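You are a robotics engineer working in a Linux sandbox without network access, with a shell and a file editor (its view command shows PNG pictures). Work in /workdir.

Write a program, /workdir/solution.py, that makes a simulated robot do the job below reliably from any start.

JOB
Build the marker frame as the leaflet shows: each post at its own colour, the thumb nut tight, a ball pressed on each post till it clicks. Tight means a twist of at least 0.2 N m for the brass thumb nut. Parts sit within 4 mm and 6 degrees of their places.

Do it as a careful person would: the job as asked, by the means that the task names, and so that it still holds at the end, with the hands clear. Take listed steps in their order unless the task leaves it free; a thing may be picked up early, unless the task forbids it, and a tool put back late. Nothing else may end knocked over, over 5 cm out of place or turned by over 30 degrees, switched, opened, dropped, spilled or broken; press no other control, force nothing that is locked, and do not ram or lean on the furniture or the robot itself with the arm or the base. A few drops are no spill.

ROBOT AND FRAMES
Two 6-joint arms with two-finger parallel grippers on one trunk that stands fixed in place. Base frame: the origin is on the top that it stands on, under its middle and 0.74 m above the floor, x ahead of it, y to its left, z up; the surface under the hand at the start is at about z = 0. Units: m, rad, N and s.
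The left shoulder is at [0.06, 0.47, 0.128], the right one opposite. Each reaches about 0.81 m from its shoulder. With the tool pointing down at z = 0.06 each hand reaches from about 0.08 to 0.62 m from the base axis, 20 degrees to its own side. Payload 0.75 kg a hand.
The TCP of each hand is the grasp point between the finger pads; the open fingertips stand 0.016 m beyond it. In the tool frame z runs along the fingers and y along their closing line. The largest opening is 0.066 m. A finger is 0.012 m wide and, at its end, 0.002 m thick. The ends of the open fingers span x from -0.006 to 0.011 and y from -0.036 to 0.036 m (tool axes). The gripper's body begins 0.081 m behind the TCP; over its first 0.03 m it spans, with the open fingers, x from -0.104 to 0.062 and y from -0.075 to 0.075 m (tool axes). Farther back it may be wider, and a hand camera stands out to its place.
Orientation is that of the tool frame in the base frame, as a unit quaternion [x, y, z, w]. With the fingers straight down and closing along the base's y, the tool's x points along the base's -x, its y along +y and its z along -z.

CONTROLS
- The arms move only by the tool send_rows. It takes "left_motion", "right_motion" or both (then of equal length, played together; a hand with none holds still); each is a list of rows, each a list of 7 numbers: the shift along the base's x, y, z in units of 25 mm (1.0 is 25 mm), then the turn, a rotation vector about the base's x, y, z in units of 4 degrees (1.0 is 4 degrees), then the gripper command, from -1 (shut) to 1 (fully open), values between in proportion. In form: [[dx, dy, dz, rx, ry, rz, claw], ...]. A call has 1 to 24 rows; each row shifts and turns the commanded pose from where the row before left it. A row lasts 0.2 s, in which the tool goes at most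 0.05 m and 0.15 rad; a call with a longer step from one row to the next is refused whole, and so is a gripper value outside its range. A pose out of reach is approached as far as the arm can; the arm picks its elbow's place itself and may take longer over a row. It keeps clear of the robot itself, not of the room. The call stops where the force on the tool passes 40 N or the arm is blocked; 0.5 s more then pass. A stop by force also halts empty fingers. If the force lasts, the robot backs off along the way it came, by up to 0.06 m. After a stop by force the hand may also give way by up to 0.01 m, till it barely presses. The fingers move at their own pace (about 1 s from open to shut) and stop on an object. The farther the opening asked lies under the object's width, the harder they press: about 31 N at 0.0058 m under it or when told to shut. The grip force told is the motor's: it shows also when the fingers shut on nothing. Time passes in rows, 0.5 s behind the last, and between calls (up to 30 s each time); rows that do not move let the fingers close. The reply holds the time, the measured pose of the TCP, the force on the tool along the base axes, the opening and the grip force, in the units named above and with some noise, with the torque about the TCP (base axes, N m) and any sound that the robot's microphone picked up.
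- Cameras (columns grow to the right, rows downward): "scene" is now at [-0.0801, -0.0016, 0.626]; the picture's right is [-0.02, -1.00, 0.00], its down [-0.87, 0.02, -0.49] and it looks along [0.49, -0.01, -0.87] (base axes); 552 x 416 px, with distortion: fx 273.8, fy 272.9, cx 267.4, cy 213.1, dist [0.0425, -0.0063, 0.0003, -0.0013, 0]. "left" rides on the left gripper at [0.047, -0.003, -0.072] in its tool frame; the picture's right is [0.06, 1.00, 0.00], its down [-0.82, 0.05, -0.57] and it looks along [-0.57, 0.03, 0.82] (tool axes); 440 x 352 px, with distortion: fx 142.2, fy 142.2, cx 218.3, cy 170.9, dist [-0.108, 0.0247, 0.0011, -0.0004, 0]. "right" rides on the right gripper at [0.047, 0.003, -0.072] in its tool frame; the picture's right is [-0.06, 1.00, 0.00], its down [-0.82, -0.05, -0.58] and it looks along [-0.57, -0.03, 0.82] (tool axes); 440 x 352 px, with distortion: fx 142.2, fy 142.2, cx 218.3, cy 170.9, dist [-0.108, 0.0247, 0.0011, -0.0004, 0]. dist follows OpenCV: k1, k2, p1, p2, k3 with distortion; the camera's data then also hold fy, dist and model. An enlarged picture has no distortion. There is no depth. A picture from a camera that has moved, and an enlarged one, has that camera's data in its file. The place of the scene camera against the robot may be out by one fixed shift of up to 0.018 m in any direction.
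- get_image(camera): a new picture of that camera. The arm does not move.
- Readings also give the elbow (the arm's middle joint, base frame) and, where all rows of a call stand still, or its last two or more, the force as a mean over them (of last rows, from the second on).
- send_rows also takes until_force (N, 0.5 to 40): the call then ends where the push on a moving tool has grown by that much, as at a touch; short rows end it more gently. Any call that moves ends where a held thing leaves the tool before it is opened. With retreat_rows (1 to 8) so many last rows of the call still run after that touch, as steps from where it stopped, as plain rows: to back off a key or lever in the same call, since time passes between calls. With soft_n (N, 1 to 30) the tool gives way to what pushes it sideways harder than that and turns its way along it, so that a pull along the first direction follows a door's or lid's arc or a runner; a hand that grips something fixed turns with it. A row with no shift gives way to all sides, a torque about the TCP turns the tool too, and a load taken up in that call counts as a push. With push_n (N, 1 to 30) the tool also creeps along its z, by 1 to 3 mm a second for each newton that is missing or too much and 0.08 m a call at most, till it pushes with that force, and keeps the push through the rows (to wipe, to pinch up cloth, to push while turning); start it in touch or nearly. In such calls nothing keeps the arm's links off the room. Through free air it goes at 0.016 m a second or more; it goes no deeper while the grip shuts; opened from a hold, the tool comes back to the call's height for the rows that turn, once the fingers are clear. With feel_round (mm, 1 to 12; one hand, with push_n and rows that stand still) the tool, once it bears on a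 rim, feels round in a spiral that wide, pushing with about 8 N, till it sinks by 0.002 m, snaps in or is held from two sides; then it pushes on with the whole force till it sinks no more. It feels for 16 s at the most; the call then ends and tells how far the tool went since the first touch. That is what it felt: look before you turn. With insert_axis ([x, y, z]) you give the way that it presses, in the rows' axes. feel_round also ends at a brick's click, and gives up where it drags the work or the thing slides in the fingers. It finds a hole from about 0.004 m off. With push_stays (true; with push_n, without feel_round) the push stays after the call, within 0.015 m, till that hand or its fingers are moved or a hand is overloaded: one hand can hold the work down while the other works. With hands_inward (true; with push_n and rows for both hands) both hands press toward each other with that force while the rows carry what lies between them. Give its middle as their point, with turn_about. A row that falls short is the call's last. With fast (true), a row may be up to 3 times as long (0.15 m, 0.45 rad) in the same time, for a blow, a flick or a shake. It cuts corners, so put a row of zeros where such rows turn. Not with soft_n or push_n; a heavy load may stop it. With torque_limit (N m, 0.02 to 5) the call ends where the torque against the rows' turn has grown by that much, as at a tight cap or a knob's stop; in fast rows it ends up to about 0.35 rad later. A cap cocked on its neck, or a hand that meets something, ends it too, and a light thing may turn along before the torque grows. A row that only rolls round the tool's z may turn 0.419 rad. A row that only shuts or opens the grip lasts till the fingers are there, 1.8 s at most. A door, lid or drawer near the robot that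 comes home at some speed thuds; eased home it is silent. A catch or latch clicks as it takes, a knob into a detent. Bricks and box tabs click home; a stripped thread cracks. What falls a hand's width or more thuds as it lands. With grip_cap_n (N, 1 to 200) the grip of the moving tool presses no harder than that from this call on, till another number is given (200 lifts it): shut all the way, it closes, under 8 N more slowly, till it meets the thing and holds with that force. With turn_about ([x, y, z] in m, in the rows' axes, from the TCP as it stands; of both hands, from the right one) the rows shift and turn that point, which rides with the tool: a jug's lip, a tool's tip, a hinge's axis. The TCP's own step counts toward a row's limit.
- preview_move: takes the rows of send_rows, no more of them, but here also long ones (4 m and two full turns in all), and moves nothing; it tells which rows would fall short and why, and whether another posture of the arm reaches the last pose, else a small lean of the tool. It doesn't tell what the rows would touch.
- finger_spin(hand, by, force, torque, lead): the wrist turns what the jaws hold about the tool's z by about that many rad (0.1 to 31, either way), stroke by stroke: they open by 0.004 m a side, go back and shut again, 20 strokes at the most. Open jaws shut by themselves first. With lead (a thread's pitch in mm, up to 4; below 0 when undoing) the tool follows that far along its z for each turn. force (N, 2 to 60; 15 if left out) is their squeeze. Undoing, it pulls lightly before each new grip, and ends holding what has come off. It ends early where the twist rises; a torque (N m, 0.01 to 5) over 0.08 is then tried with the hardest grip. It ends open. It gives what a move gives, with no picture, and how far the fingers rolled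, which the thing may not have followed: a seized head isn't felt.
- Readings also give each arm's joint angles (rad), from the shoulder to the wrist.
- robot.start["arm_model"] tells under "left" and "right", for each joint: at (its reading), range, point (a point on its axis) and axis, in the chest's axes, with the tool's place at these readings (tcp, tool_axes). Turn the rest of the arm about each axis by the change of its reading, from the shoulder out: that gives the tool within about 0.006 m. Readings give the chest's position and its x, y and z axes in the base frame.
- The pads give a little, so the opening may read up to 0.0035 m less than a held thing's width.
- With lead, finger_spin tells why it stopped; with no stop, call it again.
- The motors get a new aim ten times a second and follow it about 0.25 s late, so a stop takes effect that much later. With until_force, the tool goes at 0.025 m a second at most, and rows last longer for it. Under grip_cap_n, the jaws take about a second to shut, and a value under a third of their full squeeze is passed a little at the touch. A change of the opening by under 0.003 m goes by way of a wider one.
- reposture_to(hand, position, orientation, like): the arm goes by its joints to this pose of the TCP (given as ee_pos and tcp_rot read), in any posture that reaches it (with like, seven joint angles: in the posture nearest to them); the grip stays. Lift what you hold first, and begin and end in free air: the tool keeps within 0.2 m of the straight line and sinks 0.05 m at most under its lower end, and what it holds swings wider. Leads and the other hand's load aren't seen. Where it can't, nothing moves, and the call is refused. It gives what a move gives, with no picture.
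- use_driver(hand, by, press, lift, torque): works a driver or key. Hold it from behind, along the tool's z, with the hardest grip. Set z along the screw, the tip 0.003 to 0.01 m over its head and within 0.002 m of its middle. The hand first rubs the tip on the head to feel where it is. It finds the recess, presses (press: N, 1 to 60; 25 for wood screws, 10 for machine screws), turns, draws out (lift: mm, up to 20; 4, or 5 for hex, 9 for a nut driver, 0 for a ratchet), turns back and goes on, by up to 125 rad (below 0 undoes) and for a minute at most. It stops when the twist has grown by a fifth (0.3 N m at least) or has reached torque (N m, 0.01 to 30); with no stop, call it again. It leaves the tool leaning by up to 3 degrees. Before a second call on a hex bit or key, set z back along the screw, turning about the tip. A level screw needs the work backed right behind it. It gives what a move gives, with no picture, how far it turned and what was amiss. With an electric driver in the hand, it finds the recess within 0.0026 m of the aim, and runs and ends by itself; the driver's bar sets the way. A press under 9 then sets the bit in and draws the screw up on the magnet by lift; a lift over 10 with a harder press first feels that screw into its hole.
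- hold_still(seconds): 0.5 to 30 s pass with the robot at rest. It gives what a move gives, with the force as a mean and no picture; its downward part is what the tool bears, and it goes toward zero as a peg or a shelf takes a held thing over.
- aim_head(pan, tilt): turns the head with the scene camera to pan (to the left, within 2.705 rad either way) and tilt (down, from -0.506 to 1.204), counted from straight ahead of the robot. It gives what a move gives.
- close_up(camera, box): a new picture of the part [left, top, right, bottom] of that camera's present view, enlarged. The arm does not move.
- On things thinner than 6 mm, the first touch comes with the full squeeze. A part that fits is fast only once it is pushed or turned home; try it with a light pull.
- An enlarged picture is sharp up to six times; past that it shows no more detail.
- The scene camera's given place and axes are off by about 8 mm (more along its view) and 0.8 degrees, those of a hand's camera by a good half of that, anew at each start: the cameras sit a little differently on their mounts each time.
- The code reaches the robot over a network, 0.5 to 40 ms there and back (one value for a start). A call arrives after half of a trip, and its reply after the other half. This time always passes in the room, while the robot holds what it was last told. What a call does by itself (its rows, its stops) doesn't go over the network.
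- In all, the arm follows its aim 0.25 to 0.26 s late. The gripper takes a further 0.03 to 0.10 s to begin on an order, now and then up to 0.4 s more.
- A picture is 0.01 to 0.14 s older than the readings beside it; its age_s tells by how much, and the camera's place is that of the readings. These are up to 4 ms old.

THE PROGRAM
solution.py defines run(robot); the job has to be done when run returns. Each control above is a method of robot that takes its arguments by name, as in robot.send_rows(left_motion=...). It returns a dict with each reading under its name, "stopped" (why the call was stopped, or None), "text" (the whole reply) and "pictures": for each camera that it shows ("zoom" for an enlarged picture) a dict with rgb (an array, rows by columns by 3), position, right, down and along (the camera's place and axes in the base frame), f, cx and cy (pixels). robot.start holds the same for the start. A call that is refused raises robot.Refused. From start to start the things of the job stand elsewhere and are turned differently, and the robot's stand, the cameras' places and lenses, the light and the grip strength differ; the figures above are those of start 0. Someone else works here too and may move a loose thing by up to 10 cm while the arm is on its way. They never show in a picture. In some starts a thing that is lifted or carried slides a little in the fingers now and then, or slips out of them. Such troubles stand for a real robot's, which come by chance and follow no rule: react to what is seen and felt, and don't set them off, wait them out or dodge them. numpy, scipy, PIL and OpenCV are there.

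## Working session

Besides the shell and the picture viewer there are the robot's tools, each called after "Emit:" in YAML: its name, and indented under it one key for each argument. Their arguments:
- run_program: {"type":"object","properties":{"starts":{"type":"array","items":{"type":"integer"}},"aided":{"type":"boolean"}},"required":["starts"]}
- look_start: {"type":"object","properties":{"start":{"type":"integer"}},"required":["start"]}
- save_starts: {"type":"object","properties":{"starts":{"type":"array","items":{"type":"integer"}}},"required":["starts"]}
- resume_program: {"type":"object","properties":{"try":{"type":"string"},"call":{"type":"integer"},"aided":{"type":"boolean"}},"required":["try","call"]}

Start 0 reads:
time: 0.0
left_ee_pos: [0.2847, 0.0423, 0.2634]
left_tcp_rot: [0.004, 1.0, 0.007, -0.004]
left_ft_force: [0.8, -1.0, 0.9]
left_wrist_torque: [0.04, -0.02, 0.03]
left_gripper_width: 0.066
left_grasp_force: 0.0
left_joint angles: [1.086, 0.548, 0.0, 0.648, 0.002, 1.962, 1.079]
left_elbow: [0.1571, 0.2869, 0.353]
right_ee_pos: [0.336, -0.2474, 0.2651]
right_tcp_rot: [-0.002, 1.0, -0.003, -0.006]
right_ft_force: [0.3, 0.5, 0.7]
right_wrist_torque: [0.0, -0.03, -0.02]
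right_gripper_width: 0.066
right_grasp_force: 0.2
right_joint angles: [0.677, 0.0, 0.0, 1.447, 0.002, 1.709, 0.674]
right_elbow: [0.1069, -0.4331, 0.428]
chest position: [-0.0001, 0.0001, 0.1279]
chest axes: [[1.0, 0.0, 0.0], [0.0, 1.0, 0.0], [0.0, 0.0, 1.0]]
head pan, tilt: [-0.019, 1.058]
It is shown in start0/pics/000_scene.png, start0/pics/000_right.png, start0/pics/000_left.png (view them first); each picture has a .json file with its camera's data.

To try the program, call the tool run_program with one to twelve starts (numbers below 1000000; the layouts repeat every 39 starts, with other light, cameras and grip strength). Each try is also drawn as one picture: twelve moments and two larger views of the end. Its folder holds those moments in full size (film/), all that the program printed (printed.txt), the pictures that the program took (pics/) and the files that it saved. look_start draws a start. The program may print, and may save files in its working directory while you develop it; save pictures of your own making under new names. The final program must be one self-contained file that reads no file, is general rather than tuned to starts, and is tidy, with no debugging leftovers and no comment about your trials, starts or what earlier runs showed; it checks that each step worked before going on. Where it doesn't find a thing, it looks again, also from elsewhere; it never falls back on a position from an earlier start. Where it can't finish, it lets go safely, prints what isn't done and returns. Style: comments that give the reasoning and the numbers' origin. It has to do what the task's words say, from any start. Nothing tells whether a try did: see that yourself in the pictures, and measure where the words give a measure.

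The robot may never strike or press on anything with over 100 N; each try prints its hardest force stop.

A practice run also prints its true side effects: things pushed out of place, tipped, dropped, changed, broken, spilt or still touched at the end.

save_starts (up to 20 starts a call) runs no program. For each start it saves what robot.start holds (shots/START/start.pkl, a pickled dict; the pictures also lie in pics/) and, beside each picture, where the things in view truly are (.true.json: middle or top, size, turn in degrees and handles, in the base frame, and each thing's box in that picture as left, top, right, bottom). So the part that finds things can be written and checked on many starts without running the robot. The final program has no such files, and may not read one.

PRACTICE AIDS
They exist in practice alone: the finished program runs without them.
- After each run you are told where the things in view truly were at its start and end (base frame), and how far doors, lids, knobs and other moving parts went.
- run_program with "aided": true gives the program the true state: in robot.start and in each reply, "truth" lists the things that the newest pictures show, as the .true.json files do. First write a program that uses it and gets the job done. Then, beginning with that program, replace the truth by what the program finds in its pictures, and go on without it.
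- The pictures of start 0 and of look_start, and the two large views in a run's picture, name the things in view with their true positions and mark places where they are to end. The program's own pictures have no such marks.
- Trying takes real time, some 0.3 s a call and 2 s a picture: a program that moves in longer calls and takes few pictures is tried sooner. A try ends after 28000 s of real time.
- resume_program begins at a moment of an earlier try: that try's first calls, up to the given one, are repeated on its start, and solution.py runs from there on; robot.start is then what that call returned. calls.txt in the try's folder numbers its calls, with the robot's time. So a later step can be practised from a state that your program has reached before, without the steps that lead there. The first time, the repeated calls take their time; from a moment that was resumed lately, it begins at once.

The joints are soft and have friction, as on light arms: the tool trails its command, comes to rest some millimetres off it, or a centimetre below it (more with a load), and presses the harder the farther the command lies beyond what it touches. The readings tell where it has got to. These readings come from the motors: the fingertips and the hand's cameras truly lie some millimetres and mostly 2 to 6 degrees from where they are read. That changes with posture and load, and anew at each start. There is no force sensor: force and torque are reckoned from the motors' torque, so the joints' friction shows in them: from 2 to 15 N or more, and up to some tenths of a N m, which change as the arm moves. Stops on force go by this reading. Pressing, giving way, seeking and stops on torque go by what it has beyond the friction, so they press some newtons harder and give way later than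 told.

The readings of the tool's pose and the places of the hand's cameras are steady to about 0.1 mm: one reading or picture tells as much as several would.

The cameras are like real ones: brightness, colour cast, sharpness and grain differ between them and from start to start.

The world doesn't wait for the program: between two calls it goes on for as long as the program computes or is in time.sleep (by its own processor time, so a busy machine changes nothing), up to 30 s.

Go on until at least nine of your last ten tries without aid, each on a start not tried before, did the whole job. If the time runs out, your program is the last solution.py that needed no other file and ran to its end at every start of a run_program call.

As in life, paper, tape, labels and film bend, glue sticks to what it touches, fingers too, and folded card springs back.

```bash
cd /workdir; ls -laR . | head -100; cat start0/pics/*.json
```

```text
.:
total 16
drwxr-xr-x  4 agent agent 4096 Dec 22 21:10 .
drwxr-xr-x 22 root  root  4096 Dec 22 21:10 ..
drwxr-xr-x  2 agent agent 4096 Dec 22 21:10 pics
drwxr-xr-x  3 agent agent 4096 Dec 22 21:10 start0

./pics:
total 8
drwxr-xr-x 2 agent agent 4096 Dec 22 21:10 .
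drwxr-xr-x 4 agent agent 4096 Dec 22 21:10 ..

./start0:
total 12
drwxr-xr-x 3 agent agent 4096 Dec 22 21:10 .
drwxr-xr-x 4 agent agent 4096 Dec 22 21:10 ..
drwxr-xr-x 2 agent agent 4096 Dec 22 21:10 pics

./start0/pics:
total 808
drwxr-xr-x 2 agent agent   4096 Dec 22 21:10 .
drwxr-xr-x 3 agent agent   4096 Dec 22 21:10 ..
-rw-r--r-- 1 agent agent    276 Jan  1  1970 000_left.json
-rw-r--r-- 1 agent agent 214328 Jan  1  1970 000_left.png
-rw-r--r-- 1 agent agent    278 Jan  1  1970 000_right.json
-rw-r--r-- 1 agent agent 204839 Jan  1  1970 000_right.png
-rw-r--r-- 1 agent agent    278 Jan  1  1970 000_scene.json
-rw-r--r-- 1 agent agent 378873 Jan  1  1970 000_scene.png
{"position": [0.2381, 0.0382, 0.3341], "right": [-0.0531, 0.9985, 0.0142], "down": [0.8221, 0.0357, 0.5682], "along": [0.5669, 0.0419, -0.8227], "f": 142.2, "cx": 218.3, "cy": 170.9, "fy": 142.2, "dist": [-0.108, 0.0247, 0.0011, -0.0004, 0], "model": "radial", "age_s": 0.017}{"position": [0.2898, -0.2441, 0.3379], "right": [0.0551, 0.9985, -0.0077], "down": [0.8236, -0.041, 0.5657], "along": [0.5645, -0.0375, -0.8246], "f": 142.2, "cx": 218.3, "cy": 170.9, "fy": 142.2, "dist": [-0.108, 0.0247, 0.0011, -0.0004, 0], "model": "radial", "age_s": 0.021}{"position": [-0.0801, -0.0016, 0.626], "right": [-0.0195, -0.9998, 0.0], "down": [-0.8711, 0.017, -0.4908], "along": [0.4907, -0.0096, -0.8713], "f": 273.8, "cx": 267.4, "cy": 213.1, "fy": 272.9, "dist": [0.0425, -0.0063, 0.0003, -0.0013, 0], "model": "radial", "age_s": 0.014}
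```

View /workdir/start0/pics/000_scene.png

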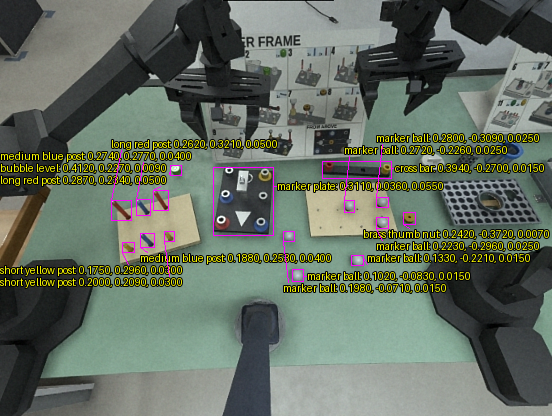

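View /workdir/start0/pics/000_right.png

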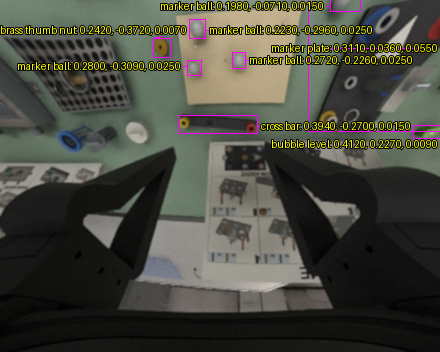

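View /workdir/start0/pics/000_left.png

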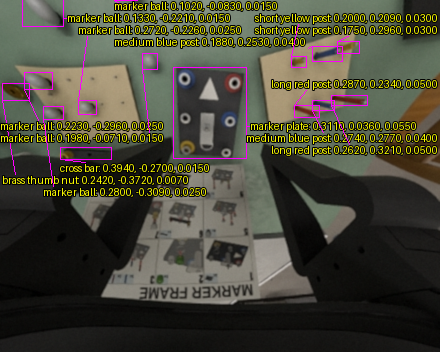

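Emit:
save_starts:
  starts: [0,1,2,3,4,5,6,7,8,9,10,11,12,13,14,15,16,17,18,19]

```text
shots/0: start.pkl, pics/000_scene.true.json, pics/000_right.true.json, pics/000_left.true.json
shots/1: start.pkl, pics/000_scene.true.json, pics/000_right.true.json, pics/000_left.true.json
shots/2: start.pkl, pics/000_scene.true.json, pics/000_right.true.json, pics/000_left.true.json
shots/3: start.pkl, pics/000_scene.true.json, pics/000_right.true.json, pics/000_left.true.json
shots/4: start.pkl, pics/000_scene.true.json, pics/000_right.true.json, pics/000_left.true.json
shots/5: start.pkl, pics/000_scene.true.json, pics/000_right.true.json, pics/000_left.true.json
shots/6: start.pkl, pics/000_scene.true.json, pics/000_right.true.json, pics/000_left.true.json
shots/7: start.pkl, pics/000_scene.true.json, pics/000_right.true.json, pics/000_left.true.json
shots/8: start.pkl, pics/000_scene.true.json, pics/000_right.true.json, pics/000_left.true.json
shots/9: start.pkl, pics/000_scene.true.json, pics/000_right.true.json, pics/000_left.true.json
shots/10: start.pkl, pics/000_scene.true.json, pics/000_right.true.json, pics/000_left.true.json
shots/11: start.pkl, pics/000_scene.true.json, pics/000_right.true.json, pics/000_left.true.json
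shots/12: start.pkl, pics/000_scene.true.json, pics/000_right.true.json, pics/000_left.true.json
shots/13: start.pkl, pics/000_scene.true.json, pics/000_right.true.json, pics/000_left.true.json
shots/14: start.pkl, pics/000_scene.true.json, pics/000_right.true.json, pics/000_left.true.json
shots/15: start.pkl, pics/000_scene.true.json, pics/000_right.true.json, pics/000_left.true.json
shots/16: start.pkl, pics/000_scene.true.json, pics/000_right.true.json, pics/000_left.true.json
shots/17: start.pkl, pics/000_scene.true.json, pics/000_right.true.json, pics/000_left.true.json
shots/18: start.pkl, pics/000_scene.true.json, pics/000_right.true.json, pics/000_left.true.json
shots/19: start.pkl, pics/000_scene.true.json, pics/000_right.true.json, pics/000_left.true.json
```

```bash
cd /workdir; ls -R shots | head -40; ls pics | head; nproc; free -g; python3 -c "import cv2, numpy, scipy, sys; print(cv2.__version__, numpy.__version__, scipy.__version__, sys.version)"; pip list 2>/dev/null
```

```text
shots:
0
1
10
11
12
13
14
15
16
17
18
19
2
3
4
5
6
7
8
9

shots/0:
pics
start.pkl

shots/0/pics:
000_left.json
000_left.png
000_left.true.json
000_right.json
000_right.png
000_right.true.json
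000_scene.json
000_scene.png
000_scene.true.json

shots/1:
pics
start.pkl
2
               total        used        free      shared  buff/cache   available
Mem:               3           0           3           0           0           3
Swap:              0           0           0
4.12.0 2.3.5 1.16.1 3.13.15 (main, Aug  5 2026, 12:25:43) [GCC 15.3.0]
```

Emit:
save_starts:
  starts: [20,21,22,23,24,25,26,27,28,29,30,31,32,33,34,35,36,37,38]

```text
shots/20: start.pkl, pics/000_scene.true.json, pics/000_right.true.json, pics/000_left.true.json
shots/21: start.pkl, pics/000_scene.true.json, pics/000_right.true.json, pics/000_left.true.json
shots/22: start.pkl, pics/000_scene.true.json, pics/000_right.true.json, pics/000_left.true.json
shots/23: start.pkl, pics/000_scene.true.json, pics/000_right.true.json, pics/000_left.true.json
shots/24: start.pkl, pics/000_scene.true.json, pics/000_right.true.json, pics/000_left.true.json
shots/25: start.pkl, pics/000_scene.true.json, pics/000_right.true.json, pics/000_left.true.json
shots/26: start.pkl, pics/000_scene.true.json, pics/000_right.true.json, pics/000_left.true.json
shots/27: start.pkl, pics/000_scene.true.json, pics/000_right.true.json, pics/000_left.true.json
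shots/28: start.pkl, pics/000_scene.true.json, pics/000_right.true.json, pics/000_left.true.json
shots/29: start.pkl, pics/000_scene.true.json, pics/000_right.true.json, pics/000_left.true.json
shots/30: start.pkl, pics/000_scene.true.json, pics/000_right.true.json, pics/000_left.true.json
shots/31: start.pkl, pics/000_scene.true.json, pics/000_right.true.json, pics/000_left.true.json
shots/32: start.pkl, pics/000_scene.true.json, pics/000_right.true.json, pics/000_left.true.json
shots/33: start.pkl, pics/000_scene.true.json, pics/000_right.true.json, pics/000_left.true.json
shots/34: start.pkl, pics/000_scene.true.json, pics/000_right.true.json, pics/000_left.true.json
shots/35: start.pkl, pics/000_scene.true.json, pics/000_right.true.json, pics/000_left.true.json
shots/36: start.pkl, pics/000_scene.true.json, pics/000_right.true.json, pics/000_left.true.json
shots/37: start.pkl, pics/000_scene.true.json, pics/000_right.true.json, pics/000_left.true.json
shots/38: start.pkl, pics/000_scene.true.json, pics/000_right.true.json, pics/000_left.true.json
```

```bash
cd /workdir; mkdir -p dev view; cat > dev/mont.py <<'E'
import sys, cv2, numpy as np
def montage(files, out, cols=3, scale=1.0, labels=None):
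    ims=[cv2.imread(f) if isinstance(f,str) else f for f in files]
    ims=[cv2.resize(i,None,fx=scale,fy=scale,interpolation=cv2.INTER_AREA if scale<1 else cv2.INTER_CUBIC) for i in ims]
    h=max(i.shape[0] for i in ims); w=max(i.shape[1] for i in ims)
    rows=(len(ims)+cols-1)//cols
    M=np.zeros((rows*h,cols*w,3),np.uint8)
    for k,i in enumerate(ims):
        y,x=k//cols*h,k%cols*w
        M[y:y+i.shape[0],x:x+i.shape[1]]=i
        lab = labels[k] if labels else (files[k][-40:] if isinstance(files[k],str) else str(k))
        cv2.putText(M,str(lab),(x+3,y+14),0,0.45,(0,255,255),1)
    cv2.imwrite(out,M)
if __name__=='__main__':
    montage(sys.argv[4:],sys.argv[1],int(sys.argv[2]),float(sys.argv[3]))
E
python3 dev/mont.py view/a.png 3 1 shots/{0,1,2,3,4,5,6,7,8}/pics/000_scene.png
cat > solution.py <<'E'
import numpy as np
def run(robot):
    print(robot.start.get('truth'))
    r=robot.send_rows(left_motion=[[0,1.5,0.3,0,0,0,1]]*7, right_motion=[[-0.2,-0.6,0.3,0,0,0,1]]*7)
    print(r['text']); print(r.keys(), r['pictures'].keys())
    r=robot.get_image(camera='scene')
    print(r['text'])
    for box in ([170,10,390,175],[190,20,290,95],[270,20,370,95],[190,80,290,165],[270,80,370,165],[190,155,310,245],[100,180,210,265],[300,150,430,245]):
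        r=robot.close_up(camera='scene',box=box)
        print(r['text'], {k:(v if k!='rgb' else v.shape) for k,v in r['pictures']['zoom'].items()})
E
```

```text
(no output)
```

View /workdir/view/a.png

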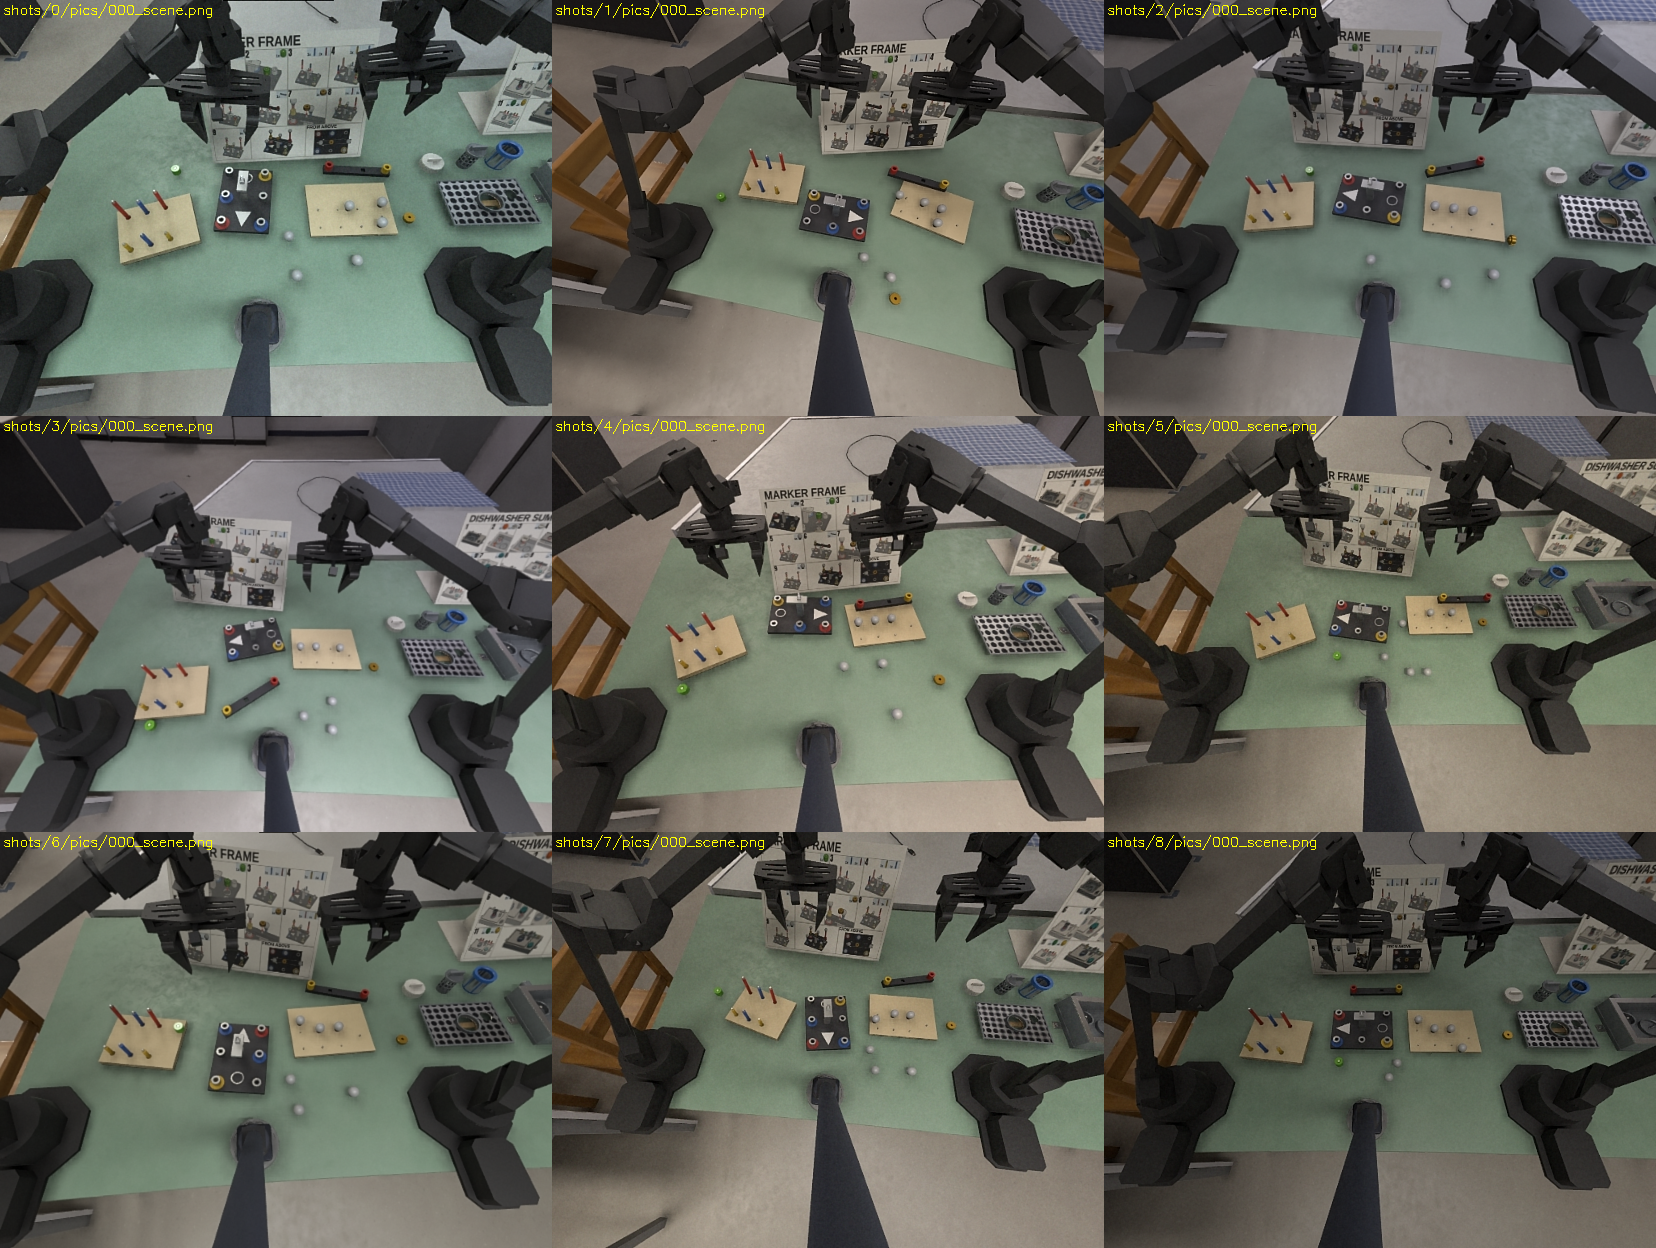

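Emit:
run_program:
  starts: [0]
  aided: true

```text
start 0: the program ran to its end; ended at 2 s after 10 calls; force stops 0; side effects: none; picture: runs/003_start0/film.png
truly, at the start (base frame, m): marker plate middle [0.311, 0.036, 0.055], turned -5.0 degrees; bubble level middle [0.412, 0.227, 0.009], turned 167.0 degrees; cross bar middle [0.394, -0.27, 0.015], turned 84.0 degrees; medium blue post middle [0.188, 0.253, 0.04], turned -74.0 degrees; short yellow post middle [0.175, 0.296, 0.03], turned -74.0 degrees; long red post middle [0.287, 0.234, 0.05], turned -74.0 degrees; medium blue post middle [0.274, 0.277, 0.04], turned -74.0 degrees; short yellow post middle [0.2, 0.209, 0.03], turned -74.0 degrees; long red post middle [0.262, 0.321, 0.05], turned -74.0 degrees; brass thumb nut middle [0.242, -0.372, 0.007], turned -90.0 degrees; marker ball middle [0.102, -0.083, 0.015], turned 171.0 degrees; marker ball middle [0.133, -0.221, 0.015], turned -135.0 degrees; marker ball middle [0.223, -0.296, 0.025], turned -156.0 degrees; marker ball middle [0.198, -0.071, 0.015], turned -87.0 degrees; marker ball middle [0.272, -0.226, 0.025], turned -113.0 degrees; marker ball middle [0.28, -0.309, 0.025], turned 69.0 degrees
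truly, at the end (base frame, m): marker plate middle [0.311, 0.036, 0.055], turned -5.0 degrees; bubble level middle [0.412, 0.227, 0.009], turned 167.0 degrees; cross bar middle [0.394, -0.27, 0.015], turned 84.0 degrees; medium blue post middle [0.188, 0.253, 0.04], turned -74.0 degrees; short yellow post middle [0.175, 0.296, 0.03], turned -74.0 degrees; long red post middle [0.287, 0.234, 0.05], turned -74.0 degrees; medium blue post middle [0.274, 0.277, 0.04], turned -74.0 degrees; short yellow post middle [0.2, 0.209, 0.03], turned -74.0 degrees; long red post middle [0.262, 0.321, 0.05], turned -74.0 degrees; brass thumb nut middle [0.242, -0.372, 0.007], turned -90.0 degrees; marker ball middle [0.102, -0.083, 0.015], turned 171.0 degrees; marker ball middle [0.133, -0.221, 0.015], turned -135.0 degrees; marker ball middle [0.223, -0.296, 0.025], turned -156.0 degrees; marker ball middle [0.198, -0.071, 0.015], turned -87.0 degrees; marker ball middle [0.272, -0.226, 0.025], turned -113.0 degrees; marker ball middle [0.28, -0.309, 0.025], turned 69.0 degrees
an, tilt', 'truth', 'pictures']) dict_keys([])
taken
2.53 times; it has an f, cx and cy of its own {'position': array([-0.0801, -0.0016,  0.626 ]), 'right': array([-0.0195, -0.9998,  0.    ]), 'down': array([-0.8711,  0.017 , -0.4908]), 'along': array([ 0.4907, -0.0096, -0.8713]), 'f': 692.0, 'cx': 244.2, 'cy': 508.9, 'age_s': 0.037, 'rgb': (417, 552, 3)}
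5.58 times; it has an f, cx and cy of its own {'position': array([-0.0801, -0.0016,  0.626 ]), 'right': array([-0.0195, -0.9998,  0.    ]), 'down': array([-0.8711,  0.017 , -0.4908]), 'along': array([ 0.4907, -0.0096, -0.8713]), 'f': 1527.9, 'cx': 426.3, 'cy': 1066.1, 'age_s': 0.024, 'rgb': (417, 552, 3)}
5.58 times; it has an f, cx and cy of its own {'position': array([-0.0801, -0.0016,  0.626 ]), 'right': array([-0.0195, -0.9998,  0.    ]), 'down': array([-0.8711,  0.017 , -0.4908]), 'along': array([ 0.4907, -0.0096, -0.8713]), 'f': 1529.1, 'cx': -14.9, 'cy': 1066.8, 'age_s': 0.034, 'rgb': (417, 552, 3)}
4.94 times; it has an f, cx and cy of its own {'position': array([-0.0801, -0.0016,  0.626 ]), 'right': array([-0.0195, -0.9998,  0.    ]), 'down': array([-0.8711,  0.017 , -0.4908]), 'along': array([ 0.4907, -0.0096, -0.8713]), 'f': 1353.8, 'cx': 410.4, 'cy': 654.4, 'age_s': 0.02, 'rgb': (417, 552, 3)}
4.94 times; it has an f, cx and cy of its own {'position': array([-0.0801, -0.0016,  0.626 ]), 'right': array([-0.0195, -0.9998,  0.    ]), 'down': array([-0.8711,  0.017 , -0.4908]), 'along': array([ 0.4907, -0.0096, -0.8713]), 'f': 1353.8, 'cx': 17.2, 'cy': 654.4, 'age_s': 0.03, 'rgb': (417, 552, 3)}
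4.61 times; it has an f, cx and cy of its own {'position': array([-0.0801, -0.0016,  0.626 ]), 'right': array([-0.0195, -0.9998,  0.    ]), 'down': array([-0.8711,  0.017 , -0.4908]), 'along': array([ 0.4907, -0.0096, -0.8713]), 'f': 1263.1, 'cx': 355.4, 'cy': 268.9, 'age_s': 0.017, 'rgb': (417, 552, 3)}
4.91 times; it has an f, cx and cy of its own {'position': array([-0.0801, -0.0016,  0.626 ]), 'right': array([-0.0195, -0.9998,  0.    ]), 'down': array([-0.8711,  0.017 , -0.4908]), 'along': array([ 0.4907, -0.0096, -0.8713]), 'f': 1344.9, 'cx': 820.4, 'cy': 162.5, 'age_s': 0.027, 'rgb': (417, 552, 3)}
4.31 times; it has an f, cx and cy of its own {'position': array([-0.0801, -0.0016,  0.626 ]), 'right': array([-0.0195, -0.9998,  0.    ]), 'down': array([-0.8711,  0.017 , -0.4908]), 'along': array([ 0.4907, -0.0096, -0.8713]), 'f': 1179.2, 'cx': -140.3, 'cy': 275.7, 'age_s': 0.014, 'rgb': (417, 552, 3)}
```

```bash
cd /workdir; ls -R runs/003_start0; cat runs/003_start0/calls.txt; cut -c1-1500 runs/003_start0/printed.txt | head -40; cd runs/003_start0/pics; python3 /workdir/dev/mont.py /workdir/view/a.png 2 1.7 $(ls *zoom*.png | sed -n 2,5p);  python3 /workdir/dev/mont.py /workdir/view/b.png 2 1.7 $(ls *zoom*.png | sed -n '1p;6,8p')
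```

```text
runs/003_start0:
calls.txt
film
film.png
pics
printed.txt
solution.py

runs/003_start0/film:
00_0s.png
01_0s.png
02_0s.png
03_2s.png
04_2s.png
05_2s.png
06_2s.png
07_2s.png
08_2s.png
09_2s.png
10_2s.png
11_2s.png

runs/003_start0/pics:
000_left.json
000_left.png
000_right.json
000_right.png
000_scene.json
000_scene.png
002_scene.json
002_scene.png
003_zoom.json
003_zoom.png
004_zoom.json
004_zoom.png
005_zoom.json
005_zoom.png
006_zoom.json
006_zoom.png
007_zoom.json
007_zoom.png
008_zoom.json
008_zoom.png
009_zoom.json
009_zoom.png
010_zoom.json
010_zoom.png
1 2.0 s send_rows
2 2.0 s get_image
3 2.1 s close_up
4 2.1 s close_up
5 2.1 s close_up
6 2.1 s close_up
7 2.1 s close_up
8 2.1 s close_up
9 2.1 s close_up
10 2.2 s close_up
[{'name': 'marker plate', 'centre': [0.311, 0.036, 0.055], 'size': [0.19, 0.136, 0.109], 'yaw': -5.0, 'tilt': 0, 'foot_top_z': [0.0, 0.109]}, {'name': 'bubble level', 'centre': [0.412, 0.227, 0.009], 'size': [0.024, 0.024, 0.018], 'yaw': 167.0, 'tilt': 0, 'foot_top_z': [0.0, 0.018]}, {'name': 'cross bar', 'centre': [0.394, -0.27, 0.015], 'size': [0.179, 0.024, 0.03], 'yaw': 84.0, 'tilt': 0, 'foot_top_z': [0.0, 0.03]}, {'name': 'medium blue post', 'centre': [0.188, 0.253, 0.04], 'size': [0.01, 0.01, 0.072], 'yaw': -74.0, 'tilt': 0, 'foot_top_z': [0.004, 0.076]}, {'name': 'short yellow post', 'centre': [0.175, 0.296, 0.03], 'size': [0.01, 0.01, 0.052], 'yaw': -74.0, 'tilt': 0, 'foot_top_z': [0.004, 0.056]}, {'name': 'long red post', 'centre': [0.287, 0.234, 0.05], 'size': [0.01, 0.01, 0.092], 'yaw': -74.0, 'tilt': 0, 'foot_top_z': [0.004, 0.096]}, {'name': 'medium blue post', 'centre': [0.274, 0.277, 0.04], 'size': [0.01, 0.01, 0.072], 'yaw': -74.0, 'tilt': 0, 'foot_top_z': [0.004, 0.076]}, {'name': 'short yellow post', 'centre': [0.2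, 0.209, 0.03], 'size': [0.01, 0.01, 0.052], 'yaw': -74.0, 'tilt': 0, 'foot_top_z': [0.004, 0.056]}, {'name': 'long red post', 'centre': [0.262, 0.321, 0.05], 'size': [0.01, 0.01, 0.092], 'yaw': -74.0, 'tilt': 0, 'foot_top_z': [0.004, 0.096]}, {'name': 'brass thumb nut', 'centre': [0.242, -0.372, 0.007], 'size': [0.026, 0.026, 0.014], 'yaw': -90.0, 'tilt': 0, 'foot_top_z': [0.0, 0.014]}, {'name': 'marker ball', 'centre': [0.102, -0.083, 0.015], 'si
time: 2.0
left_ee_pos: [0.2879, 0.3034, 0.3204]
left_tcp_rot: [0.003, 1.0, 0.003, -0.006]
left_ft_force: [4.1, -4.7, 3.3]
left_wrist_torque: [-0.04, -0.19, 0.04]
left_gripper_width: 0.066
left_grasp_force: 0.0
left_joint angles: [0.63, -0.202, 0.0, 1.482, 0.002, 1.876, 0.623]
left_elbow: [0.0581, 0.4709, 0.434]
right_ee_pos: [0.3033, -0.3507, 0.3183]
right_tcp_rot: [-0.003, 1.0, -0.003, -0.005]
right_ft_force: [4.3, 2.6, 2.2]
right_wrist_torque: [0.04, -0.19, -0.02]
right_gripper_width: 0.066
right_grasp_force: 0.1
right_joint angles: [0.456, -0.243, 0.0, 1.529, 0.0, 1.868, 0.45]
right_elbow: [0.047, -0.476, 0.434]
left joints allow a turn about the tool's z of: [3.665, -2.443]
right joints allow a turn about the tool's z of: [2.618, -3.491]
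chest position: [-0.0001, 0.0001, 0.1279]
chest axes: [[1.0, 0.0, 0.0], [0.0, 1.0, 0.0], [0.0, 0.0, 1.0]]
head pan, tilt: [-0.019, 1.058]
dict_keys(['stopped', 'text', 'time', 'left_ee_pos', 'left_tcp_rot', 'left_ft_force', 'left_wrist_torque', 'left_gripper_width', 'left_grasp_force', 'left_joint angles', 'left_elbow', 'right_ee_pos', 'right_tcp_rot', 'right_ft_force', 'right_wrist_torque', 'right_gripper_width', 'right_grasp_force', 'right_joint angles', 'right_elbow', "left joints allow a turn about the tool's z of", "right joints allow a turn about the tool's z of", 'chest position', 'chest axes', 'head pan, tilt', 'truth', 'pictures']) dict_keys([])
taken
2.53 times; it has an f, cx and cy of its own {'position': array([-0.0801, -0.0016,  0.626 ]), 'right': array([-0.0195, -0.9998,  0.    ]), 'down': array([-0.8711,  0.017 , -0.4908]), 'along': array([ 0.4907, -0.0096, -0.8713]), 'f': 692.0, 'cx': 244.2, 'cy': 508.9, 'age_s': 0.037, 'rgb': (417, 552, 3)}
5.58 times; it has an f, cx and cy of its own {'position': array([-0.0801, -0.0016,  0.626 ]), 'right': array([-0.0195, -0.9998,  0.    ]), 'down': array([-0.8711,  0.017 , -0.4908]), 'along': array([ 0.4907, -0.0096, -0.8713]), 'f': 1527.9, 'cx': 426.3, 'cy': 1066.1, 'age_s': 0.024, 'rgb': (417, 552, 3)}
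5.58 times; it has an f, cx and cy of its own {'position': array([-0.0801, -0.0016,  0.626 ]), 'right': array([-0.0195, -0.9998,  0.    ]), 'down': array([-0.8711,  0.017 , -0.4908]), 'along': array([ 0.4907, -0.0096, -0.8713]), 'f': 1529.1, 'cx': -14.9, 'cy': 1066.8, 'age_s': 0.034, 'rgb': (417, 552, 3)}
4.94 times; it has an f, cx and cy of its own {'position': array([-0.0801, -0.0016,  0.626 ]), 'right': array([-0.0195, -0.9998,  0.    ]), 'down': array([-0.8711,  0.017 , -0.4908]), 'along': array([ 0.4907, -0.0096, -0.8713]), 'f': 1353.8, 'cx': 410.4, 'cy': 654.4, 'age_s': 0.02, 'rgb': (417, 552, 3)}
4.94 times; it has an f, cx and cy of its own {'position': array([-0.0801, -0.0016,  0.626 ]), 'right': array([-0.0195, -0.9998,  0.    ]), 'down': array([-0.8711,  0.017 , -0.4908]), 'along': array([ 0.4907, -0.0096, -0.8713]), 'f': 1353.8, 'cx': 17.2, 'cy': 654.4, 'age_s': 0.03, 'rgb': (417, 552, 3)}
4.61 times; it has an f, cx and cy of its own {'position': array([-0.0801, -0.0016,  0.626 ]), 'right': array([-0.0195, -0.9998,  0.    ]), 'down': array([-0.8711,  0.017 , -0.4908]), 'along': array([ 0.4907, -0.0096, -0.8713]), 'f': 1263.1, 'cx': 355.4, 'cy': 268.9, 'age_s': 0.017, 'rgb': (417, 552, 3)}
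4.91 times; it has an f, cx and cy of its own {'position': array([-0.0801, -0.0016,  0.626 ]), 'right': array([-0.0195, -0.9998,  0.    ]), 'down': array([-0.8711,  0.017 , -0.4908]), 'along': array([ 0.4907, -0.0096, -0.8713]), 'f': 1344.9, 'cx': 820.4, 'cy': 162.5, 'age_s': 0.027, 'rgb': (417, 552, 3)}
4.31 times; it has an f, cx and cy of its own {'position': array([-0.0801, -0.0016,  0.626 ]), 'right': array([-0.0195, -0.9998,  0.    ]), 'down': array([-0.8711,  0.017 , -0.4908]), 'along': array([ 0.4907, -0.0096, -0.8713]), 'f': 1179.2, 'cx': -140.3, 'cy': 275.7, 'age_s': 0.014, 'rgb': (417, 552, 3)}
```

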